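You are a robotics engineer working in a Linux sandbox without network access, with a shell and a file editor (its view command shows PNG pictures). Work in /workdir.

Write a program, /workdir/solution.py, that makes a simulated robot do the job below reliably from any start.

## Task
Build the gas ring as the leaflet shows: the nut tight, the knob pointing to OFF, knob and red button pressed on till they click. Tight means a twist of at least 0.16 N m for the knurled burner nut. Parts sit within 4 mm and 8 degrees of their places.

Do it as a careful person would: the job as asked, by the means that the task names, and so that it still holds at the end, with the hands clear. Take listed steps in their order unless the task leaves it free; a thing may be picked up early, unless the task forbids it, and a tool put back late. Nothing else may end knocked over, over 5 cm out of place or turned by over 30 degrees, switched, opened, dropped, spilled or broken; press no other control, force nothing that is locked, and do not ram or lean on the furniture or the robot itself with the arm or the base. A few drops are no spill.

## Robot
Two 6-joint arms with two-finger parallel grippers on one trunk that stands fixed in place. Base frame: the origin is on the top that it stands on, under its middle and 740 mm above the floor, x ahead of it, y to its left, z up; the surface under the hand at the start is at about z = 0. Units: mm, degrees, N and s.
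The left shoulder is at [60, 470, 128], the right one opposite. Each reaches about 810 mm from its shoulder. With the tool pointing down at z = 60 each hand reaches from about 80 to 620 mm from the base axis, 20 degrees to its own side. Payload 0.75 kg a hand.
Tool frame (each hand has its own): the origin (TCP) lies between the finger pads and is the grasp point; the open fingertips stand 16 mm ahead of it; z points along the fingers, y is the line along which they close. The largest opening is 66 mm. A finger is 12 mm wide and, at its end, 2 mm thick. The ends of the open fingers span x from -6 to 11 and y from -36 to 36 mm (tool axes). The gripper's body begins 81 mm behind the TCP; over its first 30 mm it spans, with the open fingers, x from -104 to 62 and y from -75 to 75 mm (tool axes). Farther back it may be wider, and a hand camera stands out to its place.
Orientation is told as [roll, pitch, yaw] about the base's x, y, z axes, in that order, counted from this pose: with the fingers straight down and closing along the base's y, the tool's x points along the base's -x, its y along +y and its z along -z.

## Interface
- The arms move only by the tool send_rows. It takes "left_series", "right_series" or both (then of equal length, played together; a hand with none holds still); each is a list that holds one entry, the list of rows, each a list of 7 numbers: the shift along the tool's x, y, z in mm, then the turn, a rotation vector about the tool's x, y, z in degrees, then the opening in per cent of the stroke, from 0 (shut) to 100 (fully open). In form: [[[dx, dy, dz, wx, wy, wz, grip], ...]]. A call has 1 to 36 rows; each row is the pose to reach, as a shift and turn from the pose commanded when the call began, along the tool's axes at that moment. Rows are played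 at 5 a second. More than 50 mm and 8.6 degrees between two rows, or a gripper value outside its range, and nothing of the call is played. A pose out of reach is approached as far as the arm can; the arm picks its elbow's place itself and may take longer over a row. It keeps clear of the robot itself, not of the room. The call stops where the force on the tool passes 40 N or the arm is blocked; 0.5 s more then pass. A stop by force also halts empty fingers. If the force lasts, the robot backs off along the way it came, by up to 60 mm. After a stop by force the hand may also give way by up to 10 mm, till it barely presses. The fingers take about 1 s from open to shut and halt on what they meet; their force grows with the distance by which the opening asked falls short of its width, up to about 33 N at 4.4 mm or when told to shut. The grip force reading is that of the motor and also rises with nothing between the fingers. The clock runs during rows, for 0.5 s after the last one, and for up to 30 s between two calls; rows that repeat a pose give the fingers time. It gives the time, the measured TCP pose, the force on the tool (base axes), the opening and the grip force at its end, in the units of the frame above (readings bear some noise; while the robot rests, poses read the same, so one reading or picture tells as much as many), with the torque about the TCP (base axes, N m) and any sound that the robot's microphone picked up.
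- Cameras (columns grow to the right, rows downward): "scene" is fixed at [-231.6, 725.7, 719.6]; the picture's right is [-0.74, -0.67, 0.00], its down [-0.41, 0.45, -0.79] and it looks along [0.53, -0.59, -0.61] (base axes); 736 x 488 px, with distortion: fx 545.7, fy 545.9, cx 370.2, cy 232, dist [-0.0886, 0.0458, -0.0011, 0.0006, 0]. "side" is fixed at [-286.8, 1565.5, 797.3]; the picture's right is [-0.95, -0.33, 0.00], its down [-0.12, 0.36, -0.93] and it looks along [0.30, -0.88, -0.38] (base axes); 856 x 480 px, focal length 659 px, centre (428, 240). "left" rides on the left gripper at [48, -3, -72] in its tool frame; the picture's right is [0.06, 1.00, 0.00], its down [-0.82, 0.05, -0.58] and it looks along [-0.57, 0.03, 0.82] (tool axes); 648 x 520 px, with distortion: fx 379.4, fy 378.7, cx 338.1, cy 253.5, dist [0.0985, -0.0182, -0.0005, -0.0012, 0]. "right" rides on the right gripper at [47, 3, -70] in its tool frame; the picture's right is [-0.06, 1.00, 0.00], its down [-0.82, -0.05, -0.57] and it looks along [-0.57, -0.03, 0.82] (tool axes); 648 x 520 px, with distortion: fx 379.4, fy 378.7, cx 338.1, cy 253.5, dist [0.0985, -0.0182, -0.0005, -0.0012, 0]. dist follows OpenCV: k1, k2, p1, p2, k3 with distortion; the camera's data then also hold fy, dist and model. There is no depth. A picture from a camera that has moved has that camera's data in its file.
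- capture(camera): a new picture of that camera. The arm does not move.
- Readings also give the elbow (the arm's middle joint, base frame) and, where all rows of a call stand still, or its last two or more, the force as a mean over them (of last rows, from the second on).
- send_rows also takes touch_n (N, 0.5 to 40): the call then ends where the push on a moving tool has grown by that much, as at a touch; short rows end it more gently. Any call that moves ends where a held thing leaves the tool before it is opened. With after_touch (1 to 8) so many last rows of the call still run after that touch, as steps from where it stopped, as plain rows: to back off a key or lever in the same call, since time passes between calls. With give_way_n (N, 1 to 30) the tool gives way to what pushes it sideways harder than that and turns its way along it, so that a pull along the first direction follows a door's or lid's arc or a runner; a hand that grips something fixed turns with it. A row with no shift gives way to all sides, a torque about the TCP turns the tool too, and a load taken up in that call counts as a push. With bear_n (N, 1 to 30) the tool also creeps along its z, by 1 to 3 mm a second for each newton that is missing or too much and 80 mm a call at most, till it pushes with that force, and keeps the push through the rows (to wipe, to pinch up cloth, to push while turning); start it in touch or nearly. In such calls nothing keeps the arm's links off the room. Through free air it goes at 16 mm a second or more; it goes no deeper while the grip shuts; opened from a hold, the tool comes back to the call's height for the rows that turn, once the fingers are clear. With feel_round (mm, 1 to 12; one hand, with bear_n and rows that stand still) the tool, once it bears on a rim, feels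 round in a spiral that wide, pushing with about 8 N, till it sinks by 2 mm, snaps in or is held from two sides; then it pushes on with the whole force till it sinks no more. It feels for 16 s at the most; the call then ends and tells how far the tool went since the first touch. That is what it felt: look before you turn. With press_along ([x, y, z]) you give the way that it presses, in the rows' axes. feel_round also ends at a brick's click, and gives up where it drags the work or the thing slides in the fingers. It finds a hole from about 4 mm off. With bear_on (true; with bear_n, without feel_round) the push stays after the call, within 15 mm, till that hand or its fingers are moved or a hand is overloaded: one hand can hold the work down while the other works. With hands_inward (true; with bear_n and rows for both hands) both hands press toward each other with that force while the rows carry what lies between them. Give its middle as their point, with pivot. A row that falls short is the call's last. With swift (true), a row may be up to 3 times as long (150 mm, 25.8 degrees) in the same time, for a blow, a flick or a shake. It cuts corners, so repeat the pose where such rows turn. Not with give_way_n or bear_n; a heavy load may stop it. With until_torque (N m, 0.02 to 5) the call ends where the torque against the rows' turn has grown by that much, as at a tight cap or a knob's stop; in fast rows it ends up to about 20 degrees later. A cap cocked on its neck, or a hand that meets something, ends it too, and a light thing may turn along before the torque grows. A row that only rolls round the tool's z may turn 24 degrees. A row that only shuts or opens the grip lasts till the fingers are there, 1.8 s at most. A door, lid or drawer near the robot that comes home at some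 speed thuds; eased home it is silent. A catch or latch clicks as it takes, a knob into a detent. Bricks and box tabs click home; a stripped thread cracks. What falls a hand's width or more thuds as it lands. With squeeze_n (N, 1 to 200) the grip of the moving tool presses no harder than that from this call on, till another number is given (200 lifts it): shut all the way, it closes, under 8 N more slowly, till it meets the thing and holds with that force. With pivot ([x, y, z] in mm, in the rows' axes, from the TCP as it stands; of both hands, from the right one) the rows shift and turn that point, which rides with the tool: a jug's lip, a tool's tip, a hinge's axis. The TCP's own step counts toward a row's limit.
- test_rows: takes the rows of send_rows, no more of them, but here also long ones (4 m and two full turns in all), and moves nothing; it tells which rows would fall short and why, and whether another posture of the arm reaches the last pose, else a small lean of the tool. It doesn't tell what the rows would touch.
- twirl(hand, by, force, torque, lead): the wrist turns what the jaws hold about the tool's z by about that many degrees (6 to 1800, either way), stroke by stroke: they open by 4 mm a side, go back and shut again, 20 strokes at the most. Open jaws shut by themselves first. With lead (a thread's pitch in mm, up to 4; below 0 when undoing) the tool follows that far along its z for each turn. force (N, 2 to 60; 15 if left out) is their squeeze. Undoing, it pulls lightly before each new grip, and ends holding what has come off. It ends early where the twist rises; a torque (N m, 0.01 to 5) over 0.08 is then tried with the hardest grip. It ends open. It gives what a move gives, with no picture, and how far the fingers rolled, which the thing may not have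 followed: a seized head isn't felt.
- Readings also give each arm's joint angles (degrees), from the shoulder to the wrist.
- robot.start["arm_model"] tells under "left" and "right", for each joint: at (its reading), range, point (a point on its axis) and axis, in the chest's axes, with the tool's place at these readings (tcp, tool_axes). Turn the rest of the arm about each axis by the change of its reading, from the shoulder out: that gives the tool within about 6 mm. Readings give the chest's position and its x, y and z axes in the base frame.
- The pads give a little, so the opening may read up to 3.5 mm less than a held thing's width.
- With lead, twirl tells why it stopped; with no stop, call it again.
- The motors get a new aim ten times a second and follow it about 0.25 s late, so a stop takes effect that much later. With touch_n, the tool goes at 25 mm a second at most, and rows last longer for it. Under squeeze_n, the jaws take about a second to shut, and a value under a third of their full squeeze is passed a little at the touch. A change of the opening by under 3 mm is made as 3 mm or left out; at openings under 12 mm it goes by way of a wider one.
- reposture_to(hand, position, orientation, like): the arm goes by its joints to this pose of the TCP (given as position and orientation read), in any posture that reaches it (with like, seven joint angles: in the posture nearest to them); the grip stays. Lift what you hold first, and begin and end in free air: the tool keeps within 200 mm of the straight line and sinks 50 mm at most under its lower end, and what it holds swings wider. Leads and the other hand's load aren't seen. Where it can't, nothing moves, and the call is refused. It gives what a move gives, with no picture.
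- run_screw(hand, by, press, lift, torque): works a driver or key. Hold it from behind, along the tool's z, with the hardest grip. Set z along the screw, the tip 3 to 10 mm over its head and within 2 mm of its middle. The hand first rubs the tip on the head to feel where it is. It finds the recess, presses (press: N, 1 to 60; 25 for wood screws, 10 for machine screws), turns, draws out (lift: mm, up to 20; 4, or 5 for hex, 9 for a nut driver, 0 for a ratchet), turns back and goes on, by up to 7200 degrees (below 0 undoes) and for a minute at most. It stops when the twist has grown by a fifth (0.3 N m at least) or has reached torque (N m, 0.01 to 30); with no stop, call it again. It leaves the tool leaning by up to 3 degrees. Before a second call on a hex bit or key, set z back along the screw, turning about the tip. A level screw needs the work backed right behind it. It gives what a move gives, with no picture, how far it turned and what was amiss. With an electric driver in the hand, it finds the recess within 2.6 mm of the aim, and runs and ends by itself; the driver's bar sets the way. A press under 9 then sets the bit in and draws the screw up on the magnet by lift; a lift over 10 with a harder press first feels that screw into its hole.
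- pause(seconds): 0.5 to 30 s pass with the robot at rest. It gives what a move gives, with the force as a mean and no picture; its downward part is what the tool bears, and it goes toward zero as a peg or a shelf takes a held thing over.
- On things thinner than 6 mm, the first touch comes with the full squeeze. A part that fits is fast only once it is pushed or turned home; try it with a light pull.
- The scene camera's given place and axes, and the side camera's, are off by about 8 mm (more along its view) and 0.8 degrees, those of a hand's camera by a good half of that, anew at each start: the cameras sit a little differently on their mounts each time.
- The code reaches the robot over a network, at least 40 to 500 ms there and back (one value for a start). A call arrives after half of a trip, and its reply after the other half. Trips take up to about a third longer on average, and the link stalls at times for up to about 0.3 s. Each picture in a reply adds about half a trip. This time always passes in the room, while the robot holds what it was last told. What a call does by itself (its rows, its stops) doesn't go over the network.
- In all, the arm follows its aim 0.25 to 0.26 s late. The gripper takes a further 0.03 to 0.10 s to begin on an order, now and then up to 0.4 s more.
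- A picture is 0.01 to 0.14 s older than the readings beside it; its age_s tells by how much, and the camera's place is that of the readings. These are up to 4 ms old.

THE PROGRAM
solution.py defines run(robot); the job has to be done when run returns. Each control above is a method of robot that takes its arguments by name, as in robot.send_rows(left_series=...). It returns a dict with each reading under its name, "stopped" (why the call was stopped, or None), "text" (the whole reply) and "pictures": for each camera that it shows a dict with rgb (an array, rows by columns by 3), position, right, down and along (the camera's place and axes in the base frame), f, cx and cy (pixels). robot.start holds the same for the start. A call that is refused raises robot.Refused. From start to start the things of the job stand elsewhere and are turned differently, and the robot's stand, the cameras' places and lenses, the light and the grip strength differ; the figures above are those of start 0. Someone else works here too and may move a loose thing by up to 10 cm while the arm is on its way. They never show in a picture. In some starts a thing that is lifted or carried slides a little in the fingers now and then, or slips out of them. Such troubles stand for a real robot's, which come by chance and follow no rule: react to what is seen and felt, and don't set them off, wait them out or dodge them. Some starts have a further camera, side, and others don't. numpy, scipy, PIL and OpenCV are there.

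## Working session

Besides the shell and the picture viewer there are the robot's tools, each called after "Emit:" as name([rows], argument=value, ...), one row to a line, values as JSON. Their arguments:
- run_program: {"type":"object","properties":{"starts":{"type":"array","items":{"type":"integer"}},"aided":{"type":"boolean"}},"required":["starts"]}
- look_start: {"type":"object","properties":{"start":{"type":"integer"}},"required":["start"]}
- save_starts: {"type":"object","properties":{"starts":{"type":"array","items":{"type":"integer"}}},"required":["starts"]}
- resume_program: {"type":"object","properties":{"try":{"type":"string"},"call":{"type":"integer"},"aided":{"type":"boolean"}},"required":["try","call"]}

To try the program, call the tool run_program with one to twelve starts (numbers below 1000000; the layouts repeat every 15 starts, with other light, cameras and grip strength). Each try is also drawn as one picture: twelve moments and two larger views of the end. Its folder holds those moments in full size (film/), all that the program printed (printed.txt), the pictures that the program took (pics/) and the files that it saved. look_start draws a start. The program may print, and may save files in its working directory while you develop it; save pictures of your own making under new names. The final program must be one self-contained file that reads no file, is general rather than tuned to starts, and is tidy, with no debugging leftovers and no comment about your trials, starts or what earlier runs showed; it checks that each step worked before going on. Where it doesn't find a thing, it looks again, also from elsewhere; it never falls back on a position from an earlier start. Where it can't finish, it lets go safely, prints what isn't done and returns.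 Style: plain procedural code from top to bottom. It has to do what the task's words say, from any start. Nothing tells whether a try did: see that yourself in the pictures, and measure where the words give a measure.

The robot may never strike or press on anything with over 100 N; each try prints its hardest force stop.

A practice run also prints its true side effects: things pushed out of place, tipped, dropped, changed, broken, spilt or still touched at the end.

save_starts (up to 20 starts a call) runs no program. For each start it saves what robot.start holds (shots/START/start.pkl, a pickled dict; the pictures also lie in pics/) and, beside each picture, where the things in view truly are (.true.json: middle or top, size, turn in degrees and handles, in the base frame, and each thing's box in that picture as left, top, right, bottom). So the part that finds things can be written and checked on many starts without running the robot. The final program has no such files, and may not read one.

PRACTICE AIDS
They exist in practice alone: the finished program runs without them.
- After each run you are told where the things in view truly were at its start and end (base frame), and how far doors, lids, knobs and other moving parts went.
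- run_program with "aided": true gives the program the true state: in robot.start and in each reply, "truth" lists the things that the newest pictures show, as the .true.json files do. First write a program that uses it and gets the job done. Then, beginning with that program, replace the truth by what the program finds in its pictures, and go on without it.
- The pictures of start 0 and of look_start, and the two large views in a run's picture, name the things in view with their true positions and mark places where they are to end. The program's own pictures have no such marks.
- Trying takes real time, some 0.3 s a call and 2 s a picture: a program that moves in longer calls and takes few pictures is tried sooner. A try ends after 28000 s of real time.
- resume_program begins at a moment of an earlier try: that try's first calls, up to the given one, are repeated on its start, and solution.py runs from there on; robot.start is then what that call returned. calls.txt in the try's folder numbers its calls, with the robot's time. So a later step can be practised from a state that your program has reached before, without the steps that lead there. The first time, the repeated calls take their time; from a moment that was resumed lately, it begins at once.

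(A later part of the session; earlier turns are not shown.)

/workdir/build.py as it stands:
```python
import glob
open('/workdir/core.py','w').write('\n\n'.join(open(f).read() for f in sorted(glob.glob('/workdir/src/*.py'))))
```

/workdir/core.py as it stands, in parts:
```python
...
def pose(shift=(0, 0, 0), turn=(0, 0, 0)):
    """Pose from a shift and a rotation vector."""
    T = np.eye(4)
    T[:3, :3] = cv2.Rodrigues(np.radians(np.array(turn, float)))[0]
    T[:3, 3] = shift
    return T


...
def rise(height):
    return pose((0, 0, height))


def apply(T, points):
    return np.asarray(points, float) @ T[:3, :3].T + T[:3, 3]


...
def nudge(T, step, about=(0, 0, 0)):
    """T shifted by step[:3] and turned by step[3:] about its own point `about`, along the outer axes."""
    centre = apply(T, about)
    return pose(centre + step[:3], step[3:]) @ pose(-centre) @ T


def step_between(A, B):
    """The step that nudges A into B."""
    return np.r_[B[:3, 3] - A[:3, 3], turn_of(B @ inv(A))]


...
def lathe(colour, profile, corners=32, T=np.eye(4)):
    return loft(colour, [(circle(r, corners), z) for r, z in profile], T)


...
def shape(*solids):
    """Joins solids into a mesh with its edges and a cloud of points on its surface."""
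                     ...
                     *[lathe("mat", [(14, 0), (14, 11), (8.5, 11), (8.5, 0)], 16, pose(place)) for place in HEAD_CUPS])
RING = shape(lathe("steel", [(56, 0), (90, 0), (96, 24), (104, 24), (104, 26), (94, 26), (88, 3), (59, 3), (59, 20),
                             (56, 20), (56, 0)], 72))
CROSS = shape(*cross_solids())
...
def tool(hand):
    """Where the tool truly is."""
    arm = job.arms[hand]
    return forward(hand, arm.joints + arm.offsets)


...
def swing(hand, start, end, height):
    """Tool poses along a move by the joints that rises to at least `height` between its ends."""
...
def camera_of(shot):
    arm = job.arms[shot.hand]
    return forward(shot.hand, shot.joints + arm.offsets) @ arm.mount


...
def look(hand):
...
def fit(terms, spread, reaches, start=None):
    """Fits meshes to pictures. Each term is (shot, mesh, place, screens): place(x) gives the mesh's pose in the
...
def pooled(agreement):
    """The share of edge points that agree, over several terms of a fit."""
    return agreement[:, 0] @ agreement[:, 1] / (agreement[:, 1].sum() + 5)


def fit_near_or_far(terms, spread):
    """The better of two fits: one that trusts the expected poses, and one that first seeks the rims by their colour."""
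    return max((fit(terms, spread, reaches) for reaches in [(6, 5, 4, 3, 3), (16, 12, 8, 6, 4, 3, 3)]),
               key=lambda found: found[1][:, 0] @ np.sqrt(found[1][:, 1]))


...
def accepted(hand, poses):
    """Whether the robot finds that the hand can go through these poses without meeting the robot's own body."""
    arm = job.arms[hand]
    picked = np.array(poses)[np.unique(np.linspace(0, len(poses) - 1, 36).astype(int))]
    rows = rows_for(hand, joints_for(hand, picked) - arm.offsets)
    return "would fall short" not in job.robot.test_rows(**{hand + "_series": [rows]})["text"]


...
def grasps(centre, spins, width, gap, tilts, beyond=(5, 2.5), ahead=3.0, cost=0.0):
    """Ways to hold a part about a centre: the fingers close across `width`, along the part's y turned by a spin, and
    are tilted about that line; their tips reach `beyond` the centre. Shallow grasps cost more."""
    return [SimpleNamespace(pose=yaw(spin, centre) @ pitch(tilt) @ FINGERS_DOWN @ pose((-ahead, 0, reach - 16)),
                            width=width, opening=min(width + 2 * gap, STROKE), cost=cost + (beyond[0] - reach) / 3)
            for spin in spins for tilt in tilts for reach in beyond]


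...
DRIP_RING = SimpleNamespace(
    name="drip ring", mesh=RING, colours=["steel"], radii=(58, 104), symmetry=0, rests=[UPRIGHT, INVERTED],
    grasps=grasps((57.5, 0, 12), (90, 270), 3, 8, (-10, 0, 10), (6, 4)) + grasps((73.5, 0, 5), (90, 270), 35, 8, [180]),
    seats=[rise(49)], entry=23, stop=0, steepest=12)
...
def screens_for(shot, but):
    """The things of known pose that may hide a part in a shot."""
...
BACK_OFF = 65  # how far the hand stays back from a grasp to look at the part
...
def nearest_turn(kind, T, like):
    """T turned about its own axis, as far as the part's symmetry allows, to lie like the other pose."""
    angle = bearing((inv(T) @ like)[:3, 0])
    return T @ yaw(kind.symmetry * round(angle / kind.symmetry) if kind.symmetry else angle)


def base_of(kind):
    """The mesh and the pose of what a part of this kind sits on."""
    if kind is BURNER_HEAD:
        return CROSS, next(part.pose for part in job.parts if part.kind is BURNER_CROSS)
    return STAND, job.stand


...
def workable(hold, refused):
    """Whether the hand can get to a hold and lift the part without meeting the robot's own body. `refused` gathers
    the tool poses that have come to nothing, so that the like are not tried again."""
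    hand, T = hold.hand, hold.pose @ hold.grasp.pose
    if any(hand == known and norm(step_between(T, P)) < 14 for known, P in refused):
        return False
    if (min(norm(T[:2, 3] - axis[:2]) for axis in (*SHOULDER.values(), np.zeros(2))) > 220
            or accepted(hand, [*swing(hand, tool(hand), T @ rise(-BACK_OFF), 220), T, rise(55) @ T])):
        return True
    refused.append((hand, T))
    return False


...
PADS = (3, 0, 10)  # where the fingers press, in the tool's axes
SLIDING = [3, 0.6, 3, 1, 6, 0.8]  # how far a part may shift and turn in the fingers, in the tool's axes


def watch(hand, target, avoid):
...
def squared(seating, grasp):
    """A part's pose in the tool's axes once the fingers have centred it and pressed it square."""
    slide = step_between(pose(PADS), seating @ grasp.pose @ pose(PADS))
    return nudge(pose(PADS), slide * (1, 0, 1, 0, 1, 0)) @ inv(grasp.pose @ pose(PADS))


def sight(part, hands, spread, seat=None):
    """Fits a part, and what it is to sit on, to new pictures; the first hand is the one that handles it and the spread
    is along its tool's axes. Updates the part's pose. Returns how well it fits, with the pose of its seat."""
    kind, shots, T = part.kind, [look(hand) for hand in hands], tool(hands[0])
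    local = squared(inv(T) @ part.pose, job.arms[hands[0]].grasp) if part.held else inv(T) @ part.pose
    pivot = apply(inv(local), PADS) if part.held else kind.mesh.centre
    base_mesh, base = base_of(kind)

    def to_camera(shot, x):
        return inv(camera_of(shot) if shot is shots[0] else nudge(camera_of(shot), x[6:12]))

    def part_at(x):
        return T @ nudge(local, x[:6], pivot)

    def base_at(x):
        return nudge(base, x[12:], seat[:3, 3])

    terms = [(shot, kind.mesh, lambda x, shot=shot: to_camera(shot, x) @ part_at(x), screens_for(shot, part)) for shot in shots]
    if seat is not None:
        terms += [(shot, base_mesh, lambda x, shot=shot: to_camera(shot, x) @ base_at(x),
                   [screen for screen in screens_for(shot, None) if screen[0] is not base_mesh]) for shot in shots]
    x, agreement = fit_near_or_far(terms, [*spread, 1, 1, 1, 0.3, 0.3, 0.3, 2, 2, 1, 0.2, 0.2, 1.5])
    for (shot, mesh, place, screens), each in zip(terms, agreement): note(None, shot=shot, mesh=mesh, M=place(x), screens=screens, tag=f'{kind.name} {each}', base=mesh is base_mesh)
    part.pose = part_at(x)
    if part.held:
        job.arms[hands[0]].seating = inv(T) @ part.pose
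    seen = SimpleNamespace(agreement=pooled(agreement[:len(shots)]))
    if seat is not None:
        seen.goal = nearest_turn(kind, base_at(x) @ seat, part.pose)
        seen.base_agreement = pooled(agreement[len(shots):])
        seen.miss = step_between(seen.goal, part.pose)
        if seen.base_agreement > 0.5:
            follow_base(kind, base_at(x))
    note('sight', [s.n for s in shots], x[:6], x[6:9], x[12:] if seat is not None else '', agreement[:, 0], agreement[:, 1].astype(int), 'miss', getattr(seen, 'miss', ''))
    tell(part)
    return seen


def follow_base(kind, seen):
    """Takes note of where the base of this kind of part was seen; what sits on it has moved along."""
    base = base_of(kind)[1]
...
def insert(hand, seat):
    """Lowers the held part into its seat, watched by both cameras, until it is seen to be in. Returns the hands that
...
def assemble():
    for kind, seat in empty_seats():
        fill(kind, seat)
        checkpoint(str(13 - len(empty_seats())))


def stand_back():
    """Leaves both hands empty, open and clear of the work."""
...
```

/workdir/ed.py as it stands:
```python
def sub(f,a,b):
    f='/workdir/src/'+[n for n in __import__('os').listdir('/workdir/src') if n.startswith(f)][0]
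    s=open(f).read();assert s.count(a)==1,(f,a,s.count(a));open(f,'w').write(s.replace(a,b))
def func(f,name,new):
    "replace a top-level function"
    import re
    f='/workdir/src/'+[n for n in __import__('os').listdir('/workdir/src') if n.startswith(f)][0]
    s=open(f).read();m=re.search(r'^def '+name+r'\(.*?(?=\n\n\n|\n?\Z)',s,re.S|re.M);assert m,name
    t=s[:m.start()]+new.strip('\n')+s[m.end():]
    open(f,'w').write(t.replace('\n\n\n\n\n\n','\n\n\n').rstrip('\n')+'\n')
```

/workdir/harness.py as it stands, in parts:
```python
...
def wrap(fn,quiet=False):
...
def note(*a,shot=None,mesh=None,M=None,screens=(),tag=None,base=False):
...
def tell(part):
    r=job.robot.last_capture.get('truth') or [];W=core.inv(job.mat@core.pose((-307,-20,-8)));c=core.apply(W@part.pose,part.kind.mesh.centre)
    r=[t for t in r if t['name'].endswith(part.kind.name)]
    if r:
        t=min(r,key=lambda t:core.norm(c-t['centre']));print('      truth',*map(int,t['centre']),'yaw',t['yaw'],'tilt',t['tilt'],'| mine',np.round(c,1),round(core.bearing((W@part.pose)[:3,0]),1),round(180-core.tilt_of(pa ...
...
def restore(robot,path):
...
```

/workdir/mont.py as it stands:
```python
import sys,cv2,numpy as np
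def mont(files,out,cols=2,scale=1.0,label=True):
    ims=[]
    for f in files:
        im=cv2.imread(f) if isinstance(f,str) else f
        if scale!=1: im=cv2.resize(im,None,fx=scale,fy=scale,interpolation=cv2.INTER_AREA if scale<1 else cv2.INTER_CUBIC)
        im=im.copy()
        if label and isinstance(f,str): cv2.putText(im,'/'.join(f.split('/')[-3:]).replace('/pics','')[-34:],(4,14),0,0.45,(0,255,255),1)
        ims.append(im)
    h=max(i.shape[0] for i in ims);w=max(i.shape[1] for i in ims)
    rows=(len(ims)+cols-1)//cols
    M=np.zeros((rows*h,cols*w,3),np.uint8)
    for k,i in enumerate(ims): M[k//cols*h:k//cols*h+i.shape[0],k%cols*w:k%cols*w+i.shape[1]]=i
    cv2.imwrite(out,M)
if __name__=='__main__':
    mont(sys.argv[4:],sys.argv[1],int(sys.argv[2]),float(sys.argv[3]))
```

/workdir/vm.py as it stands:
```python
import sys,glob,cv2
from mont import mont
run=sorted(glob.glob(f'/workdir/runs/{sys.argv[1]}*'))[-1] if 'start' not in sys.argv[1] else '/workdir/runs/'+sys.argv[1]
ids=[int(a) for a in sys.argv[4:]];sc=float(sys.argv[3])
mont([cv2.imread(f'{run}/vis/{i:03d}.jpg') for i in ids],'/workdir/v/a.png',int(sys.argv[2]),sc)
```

```bash
cd /workdir && export OMP_NUM_THREADS=1 && python - <<'E'
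from ed import *
sub('2','''RING = shape(lathe("steel", [(56, 0), (90, 0), (96, 24), (104, 24), (104, 26), (94, 26), (88, 3), (59, 3), (59, 20),
                             (56, 20), (56, 0)], 72))''','''RING = shape(lathe("steel", [(60, 0), (92.5, 0), (96, 24.4), (106, 24.4), (105, 26), (94.9, 26), (92, 5.9), (88.5, 2.7),
                             (63.2, 2.7), (63.2, 18.9), (60, 18.9), (60, 0)], 72))''')
sub('7','radii=(58, 104)','radii=(60, 106)')
sub('7','grasps((57.5, 0, 12), (90, 270), 3, 8, (-10, 0, 10), (6, 4)) + grasps((73.5, 0, 5), (90, 270), 35, 8, [180])','grasps((61.6, 0, 12), (90, 270), 3, 8, (-10, 0, 10), (6, 4)) + grasps((76.5, 0, 5), (90, 270), 33, 8, [180])')
E
python build.py; python vm.py 027_start21 4 0.75 123 124 125 126 127 128 129 130; grep -n "" runs/027_start21/log.txt | sed -n '/#12[0-9] /,+0p;/sight \[12[0-9]/,+1p;/Setback/p' | cut -c1-260
```

```text
20:Setback: the drip ring is not seen to sit in its place.
169:Setback: the fingers have not closed on the head.
176:[529]#120 before grip [-1.3 -0.2 1.8 -0. -0.4 0.2] 0.62 0.75
179:Setback: the fingers have not closed on the head.
181:[542]#121 inspect head [ 165.6 -433.8 15.7] 93.96 0.75 0.81
182:[542]#122 inspect head [ 165.6 -433.8 15.7] 93.96 0.75 0.81
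185:[549]#123 before grip [-0.2 0.1 -0.2 -0. -1.9 0. ] 0.80 0.47
186:[552]#124 before grip [ 0. 0.3 -0.6 -0.1 -1.5 -0.1] 0.93 0.53
188:[567] sight [125, 126] [ 0.8 -0.4 5.5 0. 6.9 -0. ] [ 0.05 0.29 -0.62] [0.91 0.54] [171 111] miss
189:      truth 329 -104 150 yaw 81.0 tilt 11 | mine [ 328.2 -105.8  148. ] -99.4 23.8
190:[570]#127 before grip [-0.2 0.3 1.8 -0.1 -0.1 0.1] 0.52 0.60
191:[573]#128 before grip [ 0.19 0.75 -0.31 -0.03 0.19 -0.14] 0.44 0.51
193:Setback: the fingers have not closed on the head.
194:[600]#129 inspect head [ 309.6 -220.7 8.6] 1.36 0.95 0.76
```

View /workdir/v/a.png

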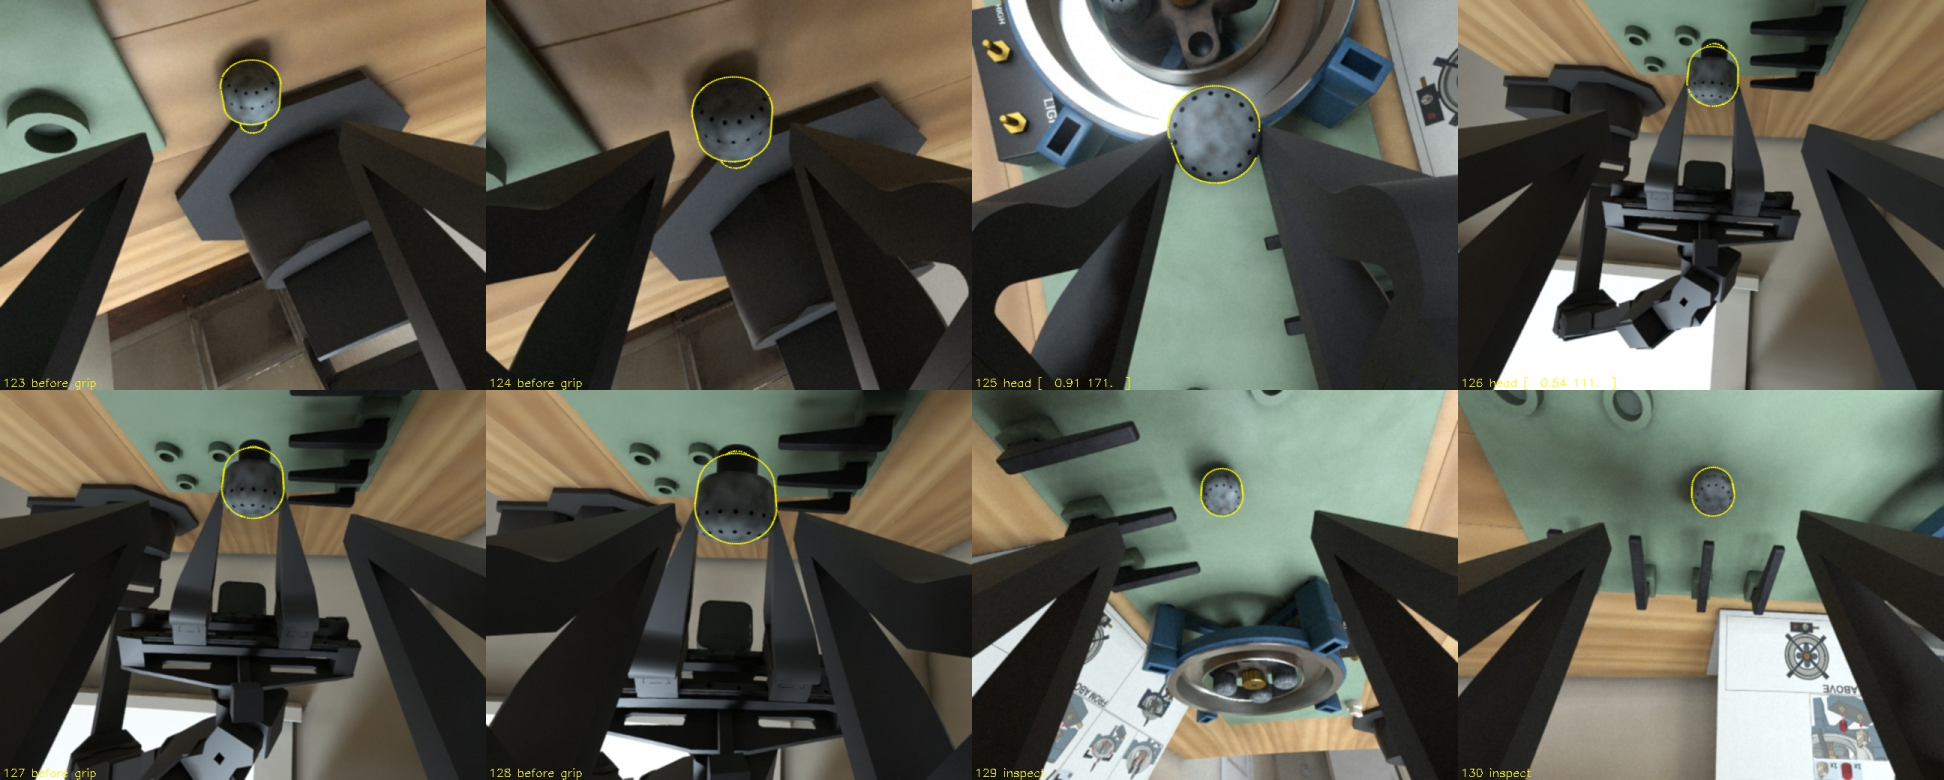

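```bash
cd /workdir && export OMP_NUM_THREADS=1 && python - <<'E'
from ed import *
func('4','fit_near_or_far','''
def fit_near_or_far(terms, spread, starts=()):
    """The better of two fits: one that trusts the expected poses, and one that first seeks the rims by their colour.
    While a term agrees badly, the other starts are tried as well."""
    def merit(found):
        return found[1][:, 0] @ np.sqrt(found[1][:, 1])

    best = max((fit(terms, spread, reaches) for reaches in [(6, 5, 4, 3, 3), (16, 12, 8, 6, 4, 3, 3)]), key=merit)
    for start in starts:
        if best[1][:, 0].min() < 0.7:
            found = fit(terms, spread, (12, 8, 6, 5, 4, 3, 3), np.r_[start, np.zeros(len(spread) - len(start))])
            best = found if merit(found) > 1.04 * merit(best) else best
    return best
''')
sub('9','''SLIDING = [3, 0.6, 3, 1, 6, 0.8]  # how far a part may shift and turn in the fingers, in the tool's axes
''','''SLIDING = [3, 0.6, 3, 1, 6, 0.8]  # how far a part may shift and turn in the fingers, in the tool's axes
SLIPS = [(0, 0, along, 0, turn) for along, turn in [(0, 12), (0, -12), (6, 0), (0, 26), (0, -26), (6, 15), (6, -15)]]
''')
func('9','sight','''
def sight(part, hands, spread, seat=None):
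    """Fits a part, and what it is to sit on, to new pictures; the first hand is the one that handles it and the spread
    is along its tool's axes. Updates the part's pose. Returns how well it fits, with the pose of its seat."""
    kind, shots, T = part.kind, [look(hand) for hand in hands], tool(hands[0])
    local = squared(inv(T) @ part.pose, job.arms[hands[0]].grasp) if part.held else inv(T) @ part.pose
    pivot = apply(inv(local), PADS) if part.held else kind.mesh.centre
    base_mesh, base = base_of(kind)
    spread = [*spread, 1, 1, 1, 0.3, 0.3, 0.3, 2, 2, 1, 0.2, 0.2, 1.5]  # the part, the second camera, the base

    def to_camera(shot, x):
        return inv(camera_of(shot) if shot is shots[0] else nudge(camera_of(shot), x[6:12]))

    def part_at(x):
        return T @ nudge(local, x[:6], pivot)

    def base_at(x):
        return nudge(base, x[12:], seat[:3, 3])

    terms = [(shot, kind.mesh, lambda x, shot=shot: to_camera(shot, x) @ part_at(x), screens_for(shot, part)) for shot in shots]
    x, agreement = fit_near_or_far(terms, spread, SLIPS * part.held)
    if seat is not None:
        local = nudge(local, x[:6], pivot)
        terms += [(shot, base_mesh, lambda x, shot=shot: to_camera(shot, x) @ base_at(x),
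                   [(kind.mesh, inv(camera_of(shot)) @ T @ local)] + [screen for screen in screens if screen[0] is not base_mesh])
                  for shot, _, _, screens in terms]
        note('first', x[:6], agreement[:, 0])
        x, agreement = fit_near_or_far(terms, spread)
    for (shot, mesh, place, screens), each in zip(terms, agreement): note(None, shot=shot, mesh=mesh, M=place(x), screens=screens, tag=f'{kind.name} {each}', base=mesh is base_mesh)
    part.pose = part_at(x)
    if part.held:
        job.arms[hands[0]].seating = inv(T) @ part.pose
    seen = SimpleNamespace(agreement=pooled(agreement[:len(shots)]))
    if seat is not None:
        seen.goal = nearest_turn(kind, base_at(x) @ seat, part.pose)
        seen.base_agreement = pooled(agreement[len(shots):])
        seen.miss = step_between(seen.goal, part.pose)
        if seen.base_agreement > 0.5:
            follow_base(kind, base_at(x))
    note('sight', [s.n for s in shots], x[:6], x[6:9], x[12:] if seat is not None else '', agreement[:, 0], agreement[:, 1].astype(int), 'miss', getattr(seen, 'miss', ''))
    tell(part)
    return seen
''')
E
sed -n '160,196p' runs/027_start21/log.txt | cut -c1-250
```

```text
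checkpoint 6 call 489
[499]#113 inspect head [ 165.3 -433.8 15.2] 90.35 0.72 0.79
[499]#114 inspect head [ 165.3 -433.8 15.2] 90.35 0.72 0.79
      truth 181 -432 15 yaw -92.0 tilt 90 | mine [ 180.3 -433.2   15.1] 113.5 90.3
[501] plan passing right 16.75 13.85
[504]#115 before grip [-1.1 -0. -0.1 -0. 0.7 0.6] 0.56 0.74
[507]#116 before grip [-0.72 0.37 0.98 -0.06 -0.51 0.19] 0.68 0.69
   [510 send_rows] right hand out of reach, approached as far as the arm can: row 3 (row 3: the arm would meet the robot's body; short by 3.0 mm and 0.0 degrees)
[510] grip 66.00 [0.1 1. 3.5 0.1 0.2 0.1]
Setback: the fingers have not closed on the head.
[515] renewed right [-0.16 -0.31 -0.34 0.09 -0.17 -0.08] 924.60
[521]#117 inspect head [ 165.5 -433.5 15.7] 92.58 0.73 0.80
[521]#118 inspect head [ 165.5 -433.5 15.7] 92.58 0.73 0.80
      truth 181 -432 15 yaw -92.0 tilt 90 | mine [ 180.4 -433.    14.9] 158.5 92.6
[523] plan passing right 16.83 16.62
[526]#119 before grip [ 0.1 -0.3 -1.3 0. 0. 1.2] 0.60 0.66
[529]#120 before grip [-1.3 -0.2 1.8 -0. -0.4 0.2] 0.62 0.75
   [531 send_rows] right hand out of reach, approached as far as the arm can: row 1 (row 1: the arm would meet the robot's body; short by 4.0 mm and 0.0 degrees)
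[531] grip 66.00 [ 0.2 -1.2 3.6 -0. 0.2 0.1]
Setback: the fingers have not closed on the head.
[536] renewed right [ 0.07 -0.51 -0.54 -0.08 0.33 0.25] 954.90
[542]#121 inspect head [ 165.6 -433.8 15.7] 93.96 0.75 0.81
[542]#122 inspect head [ 165.6 -433.8 15.7] 93.96 0.75 0.81
      truth 181 -432 15 yaw -92.0 tilt 90 | mine [ 180.5 -433.1   14.5] 170.5 94.0
[545] plan passing right 20.36 30.63
[549]#123 before grip [-0.2 0.1 -0.2 -0. -1.9 0. ] 0.80 0.47
[552]#124 before grip [ 0. 0.3 -0.6 -0.1 -1.5 -0.1] 0.93 0.53
[555] grip 29.10 [ 0.1 -1.2 0.2 -0.2 0.3 0.1]
[567] sight [125, 126] [ 0.8 -0.4 5.5 0. 6.9 -0. ] [ 0.05 0.29 -0.62] [0.91 0.54] [171 111] miss
      truth 329 -104 150 yaw 81.0 tilt 11 | mine [ 328.2 -105.8  148. ] -99.4 23.8
[570]#127 before grip [-0.2 0.3 1.8 -0.1 -0.1 0.1] 0.52 0.60
[573]#128 before grip [ 0.19 0.75 -0.31 -0.03 0.19 -0.14] 0.44 0.51
[576] grip 35.50 [ 0.08 -0.27 -0.67 0.1 -0.11 -0.03]
Setback: the fingers have not closed on the head.
[600]#129 inspect head [ 309.6 -220.7 8.6] 1.36 0.95 0.76
[600]#130 inspect head [ 309.6 -220.7 8.6] 1.36 0.95 0.76
      truth 308 -218 25 yaw 81.0 tilt 0 | mine [ 307.4 -219.2   25.6] 3.6 1.4
```

```bash
cd /workdir && export OMP_NUM_THREADS=1 && python - <<'E'
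from ed import *
sub('8','''            or accepted(hand, [*swing(hand, tool(hand), T @ rise(-BACK_OFF), 220), T, rise(55) @ T])):''','''            or accepted(hand, [*swing(hand, tool(hand), T @ rise(-BACK_OFF), 220), T, rise(-6) @ T, rise(55) @ T])):''')
E
python build.py; grep checkpoint runs/027_start16/log.txt | tail -2; cat > solution.py <<'E'
import sys
sys.path.insert(0,'/workdir')
from harness import *
import core
def go(robot):
    restore(robot,'027_start20/ck_11')
    try: core.assemble()
    except core.Unfinished as e: print('Stopped',e)
    core.stand_back()
run=wrap(go,True)
E
cat full_dev.py
```

```text
checkpoint 7 call 576
checkpoint 8 call 625
import sys,os; sys.path.insert(0,'/workdir')
from harness import *
import core
run=wrap(core.run,True)
```

Emit:
resume_program(try="027_start20", call=754, aided=true)

```text
start 20: the program ran to its end; ended at 1369 s after 138 calls; force stops 0; side effects: none; picture: runs/028_start20/film.png
truly, at the start (base frame, mm): gas ring stand middle [302.0, 20.0, 48.0], turned -90.0 degrees; steel drip ring middle [342.0, 285.0, 21.0], turned -90.0 degrees; burner cross middle [348.0, -425.0, 14.0], turned 166.0 degrees; burner head middle [238.0, -262.0, 25.0], turned 124.0 degrees; burner head middle [134.0, -157.0, 15.0], turned 91.0 degrees; burner head middle [115.0, -323.0, 17.0], turned 147.0 degrees; burner head middle [236.0, -190.0, 25.0], turned -94.0 degrees; pan support middle [388.0, -160.0, 28.0], turned 0.0 degrees; pan support middle [388.0, -218.0, 29.0], turned 0.0 degrees; pan support middle [388.0, -276.0, 29.0], turned 0.0 degrees; pan support middle [388.0, -334.0, 29.0], turned 0.0 degrees; knurled burner nut middle [197.0, 268.0, 16.0], turned 151.0 degrees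; gas knob middle [206.0, 458.0, 13.0], turned -159.0 degrees; igniter button middle [299.0, 151.0, 18.0], turned 103.0 degrees; green parts board middle [307.0, 20.0, 14.0], turned -90.0 degrees; gas ring leaflet middle [570.0, -8.0, 133.0], turned -90.0 degrees
truly, at the end (base frame, mm): gas ring stand middle [298.0, 19.0, 48.0], turned -91.0 degrees; steel drip ring middle [325.0, 17.0, 70.0], turned -10.0 degrees; burner cross middle [325.0, 19.0, 54.0], turned -92.0 degrees; burner head middle [287.0, 20.0, 69.0], turned -2.0 degrees; burner head middle [363.0, 17.0, 69.0], turned 162.0 degrees; burner head middle [324.0, -20.0, 69.0], turned 166.0 degrees; burner head middle [327.0, 57.0, 69.0], turned 61.0 degrees; pan support middle [262.0, -44.0, 86.0], turned -136.0 degrees; pan support middle [388.0, -45.0, 86.0], turned -46.0 degrees; pan support middle [389.0, 81.0, 86.0], turned 44.0 degrees; pan support middle [262.0, 82.0, 86.0], turned 134.0 degrees; knurled burner nut middle [325.0, 19.0, 72.0], turned -79.0 degrees; gas knob middle [183.0, 20.0, 58.0], turned -90.0 degrees; igniter button middle [183.0, -34.0, 55.0], turned -165.0 degrees
Setback: the knob cannot be passed to the right hand.
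cpu 18 calls 138 shots 28
```

```bash
cd /workdir && cut -c1-230 runs/028_start20/log.txt | head -60
```

```text
[2] renewed right [-0.2 -1.6 -0.2 -0. -0.1 0.3] 1182.70
[12]#0 inspect knob [204.6 458. -0.6] 0.62 0.89 0.87
[12]#1 inspect knob [204.6 458. -0.6] 0.62 0.89 0.87
      truth 206 458 13 yaw -159.0 tilt 0 | mine [204.6 458.5  12.6] -69.8 0.6
[29] plan inf left 112.87 9.38
[32]#2 before grip [ 0.1 -0.4 0.4 -0.2 -0.8 1.4] 0.81 0.57
[35]#3 before grip [-0.7 0.1 1.6 -0.2 -0.1 0.5] 0.83 0.68
[38] grip 31.40 [-0.01 0.17 0.24 0.09 0.06 0.21]
Setback: the knob cannot be passed to the right hand.
[54]#4 inspect knob [283.5 256.9 8.1] 0.40 0.87 0.82
[54]#5 inspect knob [283.5 256.9 8.1] 0.40 0.87 0.82
      truth 282 255 21 yaw -159.0 tilt 0 | mine [281.4 256.5  21.3] -70.2 0.4
[54] plan 20 left 0.00 0.40
[57]#6 before grip [-0.1 0.2 0.9 0. -0.7 1.7] 0.89 0.87
[60]#7 before grip [ 0.02 0.14 0.82 -0.27 -0.12 -0.06] 0.90 0.87
[63] grip 10.90 [-0.57 0.12 -0.03 0.02 -0.14 0.35]
[73] first [-0.4 0.1 0.2 0.2 1.3 0.2] [0.91 0.87]
[73] sight [8, 9] [-0.15 0. 0.3 0.03 0.17 0.06] [0.08 0.71 0.45] [-1.3 -1.3 1.3 -0. 0.2 0.7] [0.91 0.83 0.87 0.8 ] [288 90 176 359] miss [-0.4 2.1 31.2 0.5 1.1 -1.3]
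      truth 184 22 89 yaw -91.0 tilt 1 | mine [182.5  22.8  90.7] -1.8 1.4
[77] first [ 0.11 0.05 -0.3 0.14 -0.02 0.06] [0.9 0.8]
[77] sight [10, 11] [-0.19 0.02 0.41 0.05 0.19 0.05] [-0.04 0.9 0.56] [-0.2 0.2 1.2 0. 0.2 -0. ] [0.89 0.79 0.88 0.78] [283 87 172 360] miss [-0. -0.1 18.2 -0.1 0.1 0.2]
      truth 184 20 77 yaw -90.0 tilt 1 | mine [182.3  20.9  77.7] -0.3 0.3
[78] over [ 0.5 -0.2 11.9 -0.1 -0.1 0.2] F [ 0.3 -0.2 1.7] w 10.90
[79] mouth [-0.4 0.2 3.2 -0.2 -0. 0. ] F [ 0.7 -1.3 1.5] w 10.90
[81] first [ 0.21 0.05 -0.43 0.13 -0.28 0.07] [0.9 0.89]
[81] sight [12, 13] [-0.22 0.01 0.37 0.04 0.35 0.1 ] [0.05 0.92 0.51] [ 0.2 -0.3 1.4 0. 0.1 -0.1] [0.91 0.87 0.84 0.73] [288 84 185 335] miss [-0.6 0.5 3. -0.1 0.2 0. ]
      truth 183 20 61 yaw -90.0 tilt 1 | mine [181.8  21.2  62.7] -0.6 0.2
   [82 send_rows] heard: snap
[82] pressed 18 1 [-1.3 6.2 19.2]
[88] first [-0.09 0.17 -0.41 -0.55 -0.05 0.2 ] [0.94 0.83]
[88] sight [14, 15] [-0.13 0.02 0.39 0.01 0.03 0.11] [-0.1 1. 0.7] [-0. 0.1 1.5 0.1 0.1 -0. ] [0.94 0.84 0.71 0.77] [250 110 417 337] miss [-0.53 -0.05 -0.18 -0.35 -0. -0.23]
      truth 183 20 58 yaw -90.0 tilt 0 | mine [181.7  20.8  59.5] -0.9 0.3
checkpoint 12 call 88
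[92] renewed left [ 0.1 -1.9 -0.7 -0.3 0.5 0. ] 1299.00
[98]#16 inspect button [299.1 151.1 7.9] 0.77 0.96 0.93
[98]#17 inspect button [299.1 151.1 7.9] 0.77 0.96 0.93
      truth 296 150 18 yaw 102.0 tilt 0 | mine [295.6 150.5  17.2] -1.1 0.8
[98] plan 20 left 0.47 9.89
[101]#18 before grip [-0.2 0.3 1.1 0.2 -0.1 0.1] 0.95 0.93
[104]#19 before grip [-0.18 0.47 0.34 0.09 -0.01 -0.09] 0.96 0.93
[107] grip 17.40 [ 0.43 -0.81 -0.37 -0.17 -0.32 0.04]
[117] first [-0.4 0. 0.1 0.4 2.4 -0.1] [0.86 0.97]
[117] sight [20, 21] [-0.6 0. 0.9 0.2 3.3 -0.1] [0.04 0.36 0.81] [ 0.24 -0.64 0.63 0.04 -0.1 0.02] [0.85 0.76 0.73 0.75] [108 37 292 418] miss [-1.3 0.9 33.6 -0.2 6.1 0. ]
      truth 183 -33 88 yaw -167.0 tilt 0 | mine [181.5 -32.5  88.5] -0.3 6.0
[120] first [ 0.4 -0. -0.5 0.4 -1.7 -0.1] [0.88 0.91]
[120] sight [22, 23] [ 0.16 0.02 -0.19 0.12 -0.9 -0.08] [0.27 0.59 1. ] [-0.2 0.1 1.4 0. 0. 0. ] [0.87 0.85 0.7 0.77] [108 34 267 413] miss [-0. 0. 17.7 0.2 -2.6 0. ]
      truth 182 -34 72 yaw -167.0 tilt 6 | mine [181.3 -33.3  73.4] -0.5 2.6
[121] over [ 0.1 -0.2 10.8 -0.1 -0.2 0.1] F [-0.5 -1.4 1.6] w 17.40
[122] mouth [-0.1 0.2 9.1 -0.2 -0.2 0. ] F [-2.3 1.5 9.8] w 17.40
   [123 send_rows] the left tool went since the first touch: [-0.4, 0.2, -9.3] | heard: snap | stopped in row 2 (left hand): it sank and bears again, or is held from two sides
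[123] felt [-0.57 0.2 -0.1 -0.18 -0.33 -0.22] F [-1.2 0.3 3.1] w 17.10
[125] first [-0.2 0.1 0.4 0.7 2.9 -0.1] [0.9 0.91]
[125] sight [24, 25] [-0.3 0. 0.4 0.3 1.8 -0.1] [0.44 0.33 0.66] [ 0.91 -0.16 0.47 0.05 -0.2 -0. ] [0.89 0.81 0.65 0.77] [103 32 255 385] miss [-1.6 0.3 0.1 -0.6 4.6 0. ]
      truth 182 -34 55 yaw -166.0 tilt 1 | mine [181.7 -33.   55. ] -0.9 4.5
[131] first [ 0.3 -0.2 -0.5 -0.6 -2.7 0.6] [1. 1.]
[131] sight [26, 27] [-0.09 0. 0.32 -0.04 -0.28 0.39] [0.13 0.49 0.56] [-0.93 -0.07 0.8 0.1 0.02 0.1 ] [1. 0.98 0.71 0.75] [ 84 56 416 401] miss [-0.6 0.4 -0.1 0.2 1.4 0. ]
      truth 183 -34 55 yaw -165.0 tilt 0 | mine [181.4 -33.1  55.1] -1.6 1.5
checkpoint 13 call 131
[132] renewed left [ 0.05 -0.49 -0.46 0.01 0.26 0.05] 1356.60
```

```bash
cd /workdir && export OMP_NUM_THREADS=1 && python - <<'E'
from ed import *
func('4','fit_near_or_far','''
def fit_near_or_far(terms, spread, start=None, other_starts=()):
    """The better of two fits: one that trusts the expected poses, and one that first seeks the rims by their colour.
    While a term agrees badly, the other starts are tried as well."""
    def merit(found):
        return found[1][:, 0] @ np.sqrt(found[1][:, 1])

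    best = max((fit(terms, spread, reaches, start) for reaches in [(6, 5, 4, 3, 3), (16, 12, 8, 6, 4, 3, 3)]), key=merit)
    for start in other_starts:
        if best[1][:, 0].min() < 0.7:
            found = fit(terms, spread, (12, 8, 6, 5, 4, 3, 3), np.r_[start, np.zeros(len(spread) - len(start))])
            best = found if merit(found) > 1.04 * merit(best) else best
    return best
''')
sub('9','''    x, agreement = fit_near_or_far(terms, spread, SLIPS * part.held)
    if seat is not None:
        local = nudge(local, x[:6], pivot)
        terms += [(shot, base_mesh, lambda x, shot=shot: to_camera(shot, x) @ base_at(x),
                   [(kind.mesh, inv(camera_of(shot)) @ T @ local)] + [screen for screen in screens if screen[0] is not base_mesh])
                  for shot, _, _, screens in terms]
        note('first', x[:6], agreement[:, 0])
        x, agreement = fit_near_or_far(terms, spread)
''','''    x, agreement = fit_near_or_far(terms, spread, other_starts=SLIPS * part.held)
    if seat is not None:
        terms += [(shot, base_mesh, lambda x, shot=shot: to_camera(shot, x) @ base_at(x),
                   [(kind.mesh, place(x))] + [screen for screen in screens if screen[0] is not base_mesh])
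                  for shot, _, place, screens in terms]
        x, agreement = fit_near_or_far(terms, spread, x)
''')
E
python build.py; sed -i 's#027_start20/ck_11#027_start16/ck_8#' solution.py
```

```text
(no output)
```

Emit:
resume_program(try="027_start16", call=625, aided=true)

```text
start 16: the program ran to its end; ended at 2023 s after 379 calls; force stops 0; side effects: none; picture: runs/029_start16/film.png
truly, at the start (base frame, mm): gas ring stand middle [318.0, 31.0, 48.0], turned -87.0 degrees; steel drip ring middle [342.0, 285.0, 21.0], turned -90.0 degrees; burner cross middle [232.0, -175.0, 18.0], turned -90.0 degrees; burner head middle [158.0, -303.0, 25.0], turned -57.0 degrees; burner head middle [308.0, -341.0, 25.0], turned -84.0 degrees; burner head middle [231.0, -401.0, 17.0], turned 16.0 degrees; burner head middle [515.0, -264.0, 17.0], turned -90.0 degrees; pan support middle [388.0, -160.0, 28.0], turned 0.0 degrees; pan support middle [388.0, -218.0, 29.0], turned 0.0 degrees; pan support middle [388.0, -276.0, 29.0], turned 0.0 degrees; pan support middle [388.0, -334.0, 29.0], turned 0.0 degrees; knurled burner nut middle [159.0, 226.0, 16.0], turned 7.0 degrees; gas knob middle [274.0, 459.0, 13.0], turned -147.0 degrees; igniter button middle [215.0, 239.0, 18.0], turned -66.0 degrees; green parts board middle [307.0, 20.0, 14.0], turned -90.0 degrees; gas ring leaflet middle [581.0, 36.0, 133.0], turned -91.0 degrees
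truly, at the end (base frame, mm): gas ring stand middle [319.0, 30.0, 48.0], turned -87.0 degrees; steel drip ring middle [346.0, 30.0, 70.0], turned -6.0 degrees; burner cross middle [347.0, 32.0, 54.0], turned -177.0 degrees; burner head middle [309.0, 31.0, 69.0], turned 172.0 degrees; burner head middle [384.0, 35.0, 69.0], turned -135.0 degrees; burner head middle [345.0, 70.0, 69.0], turned -24.0 degrees; burner head middle [349.0, -6.0, 69.0], turned 84.0 degrees; pan support middle [406.0, 98.0, 86.0], turned 48.0 degrees; pan support middle [413.0, -27.0, 86.0], turned -42.0 degrees; pan support middle [280.0, 92.0, 86.0], turned 138.0 degrees; pan support middle [287.0, -35.0, 86.0], turned -132.0 degrees; knurled burner nut middle [346.0, 32.0, 72.0], turned 137.0 degrees; gas knob middle [205.0, 24.0, 58.0], turned -88.0 degrees; igniter button middle [208.0, -30.0, 55.0], turned -65.0 degrees

cpu 49 calls 379 shots 92
```

```bash
cd /workdir && cp full_dev.py solution.py && df -h /workdir | tail -1
```

```text
/dev/vda        252G  3.8G   78G   5% /
```

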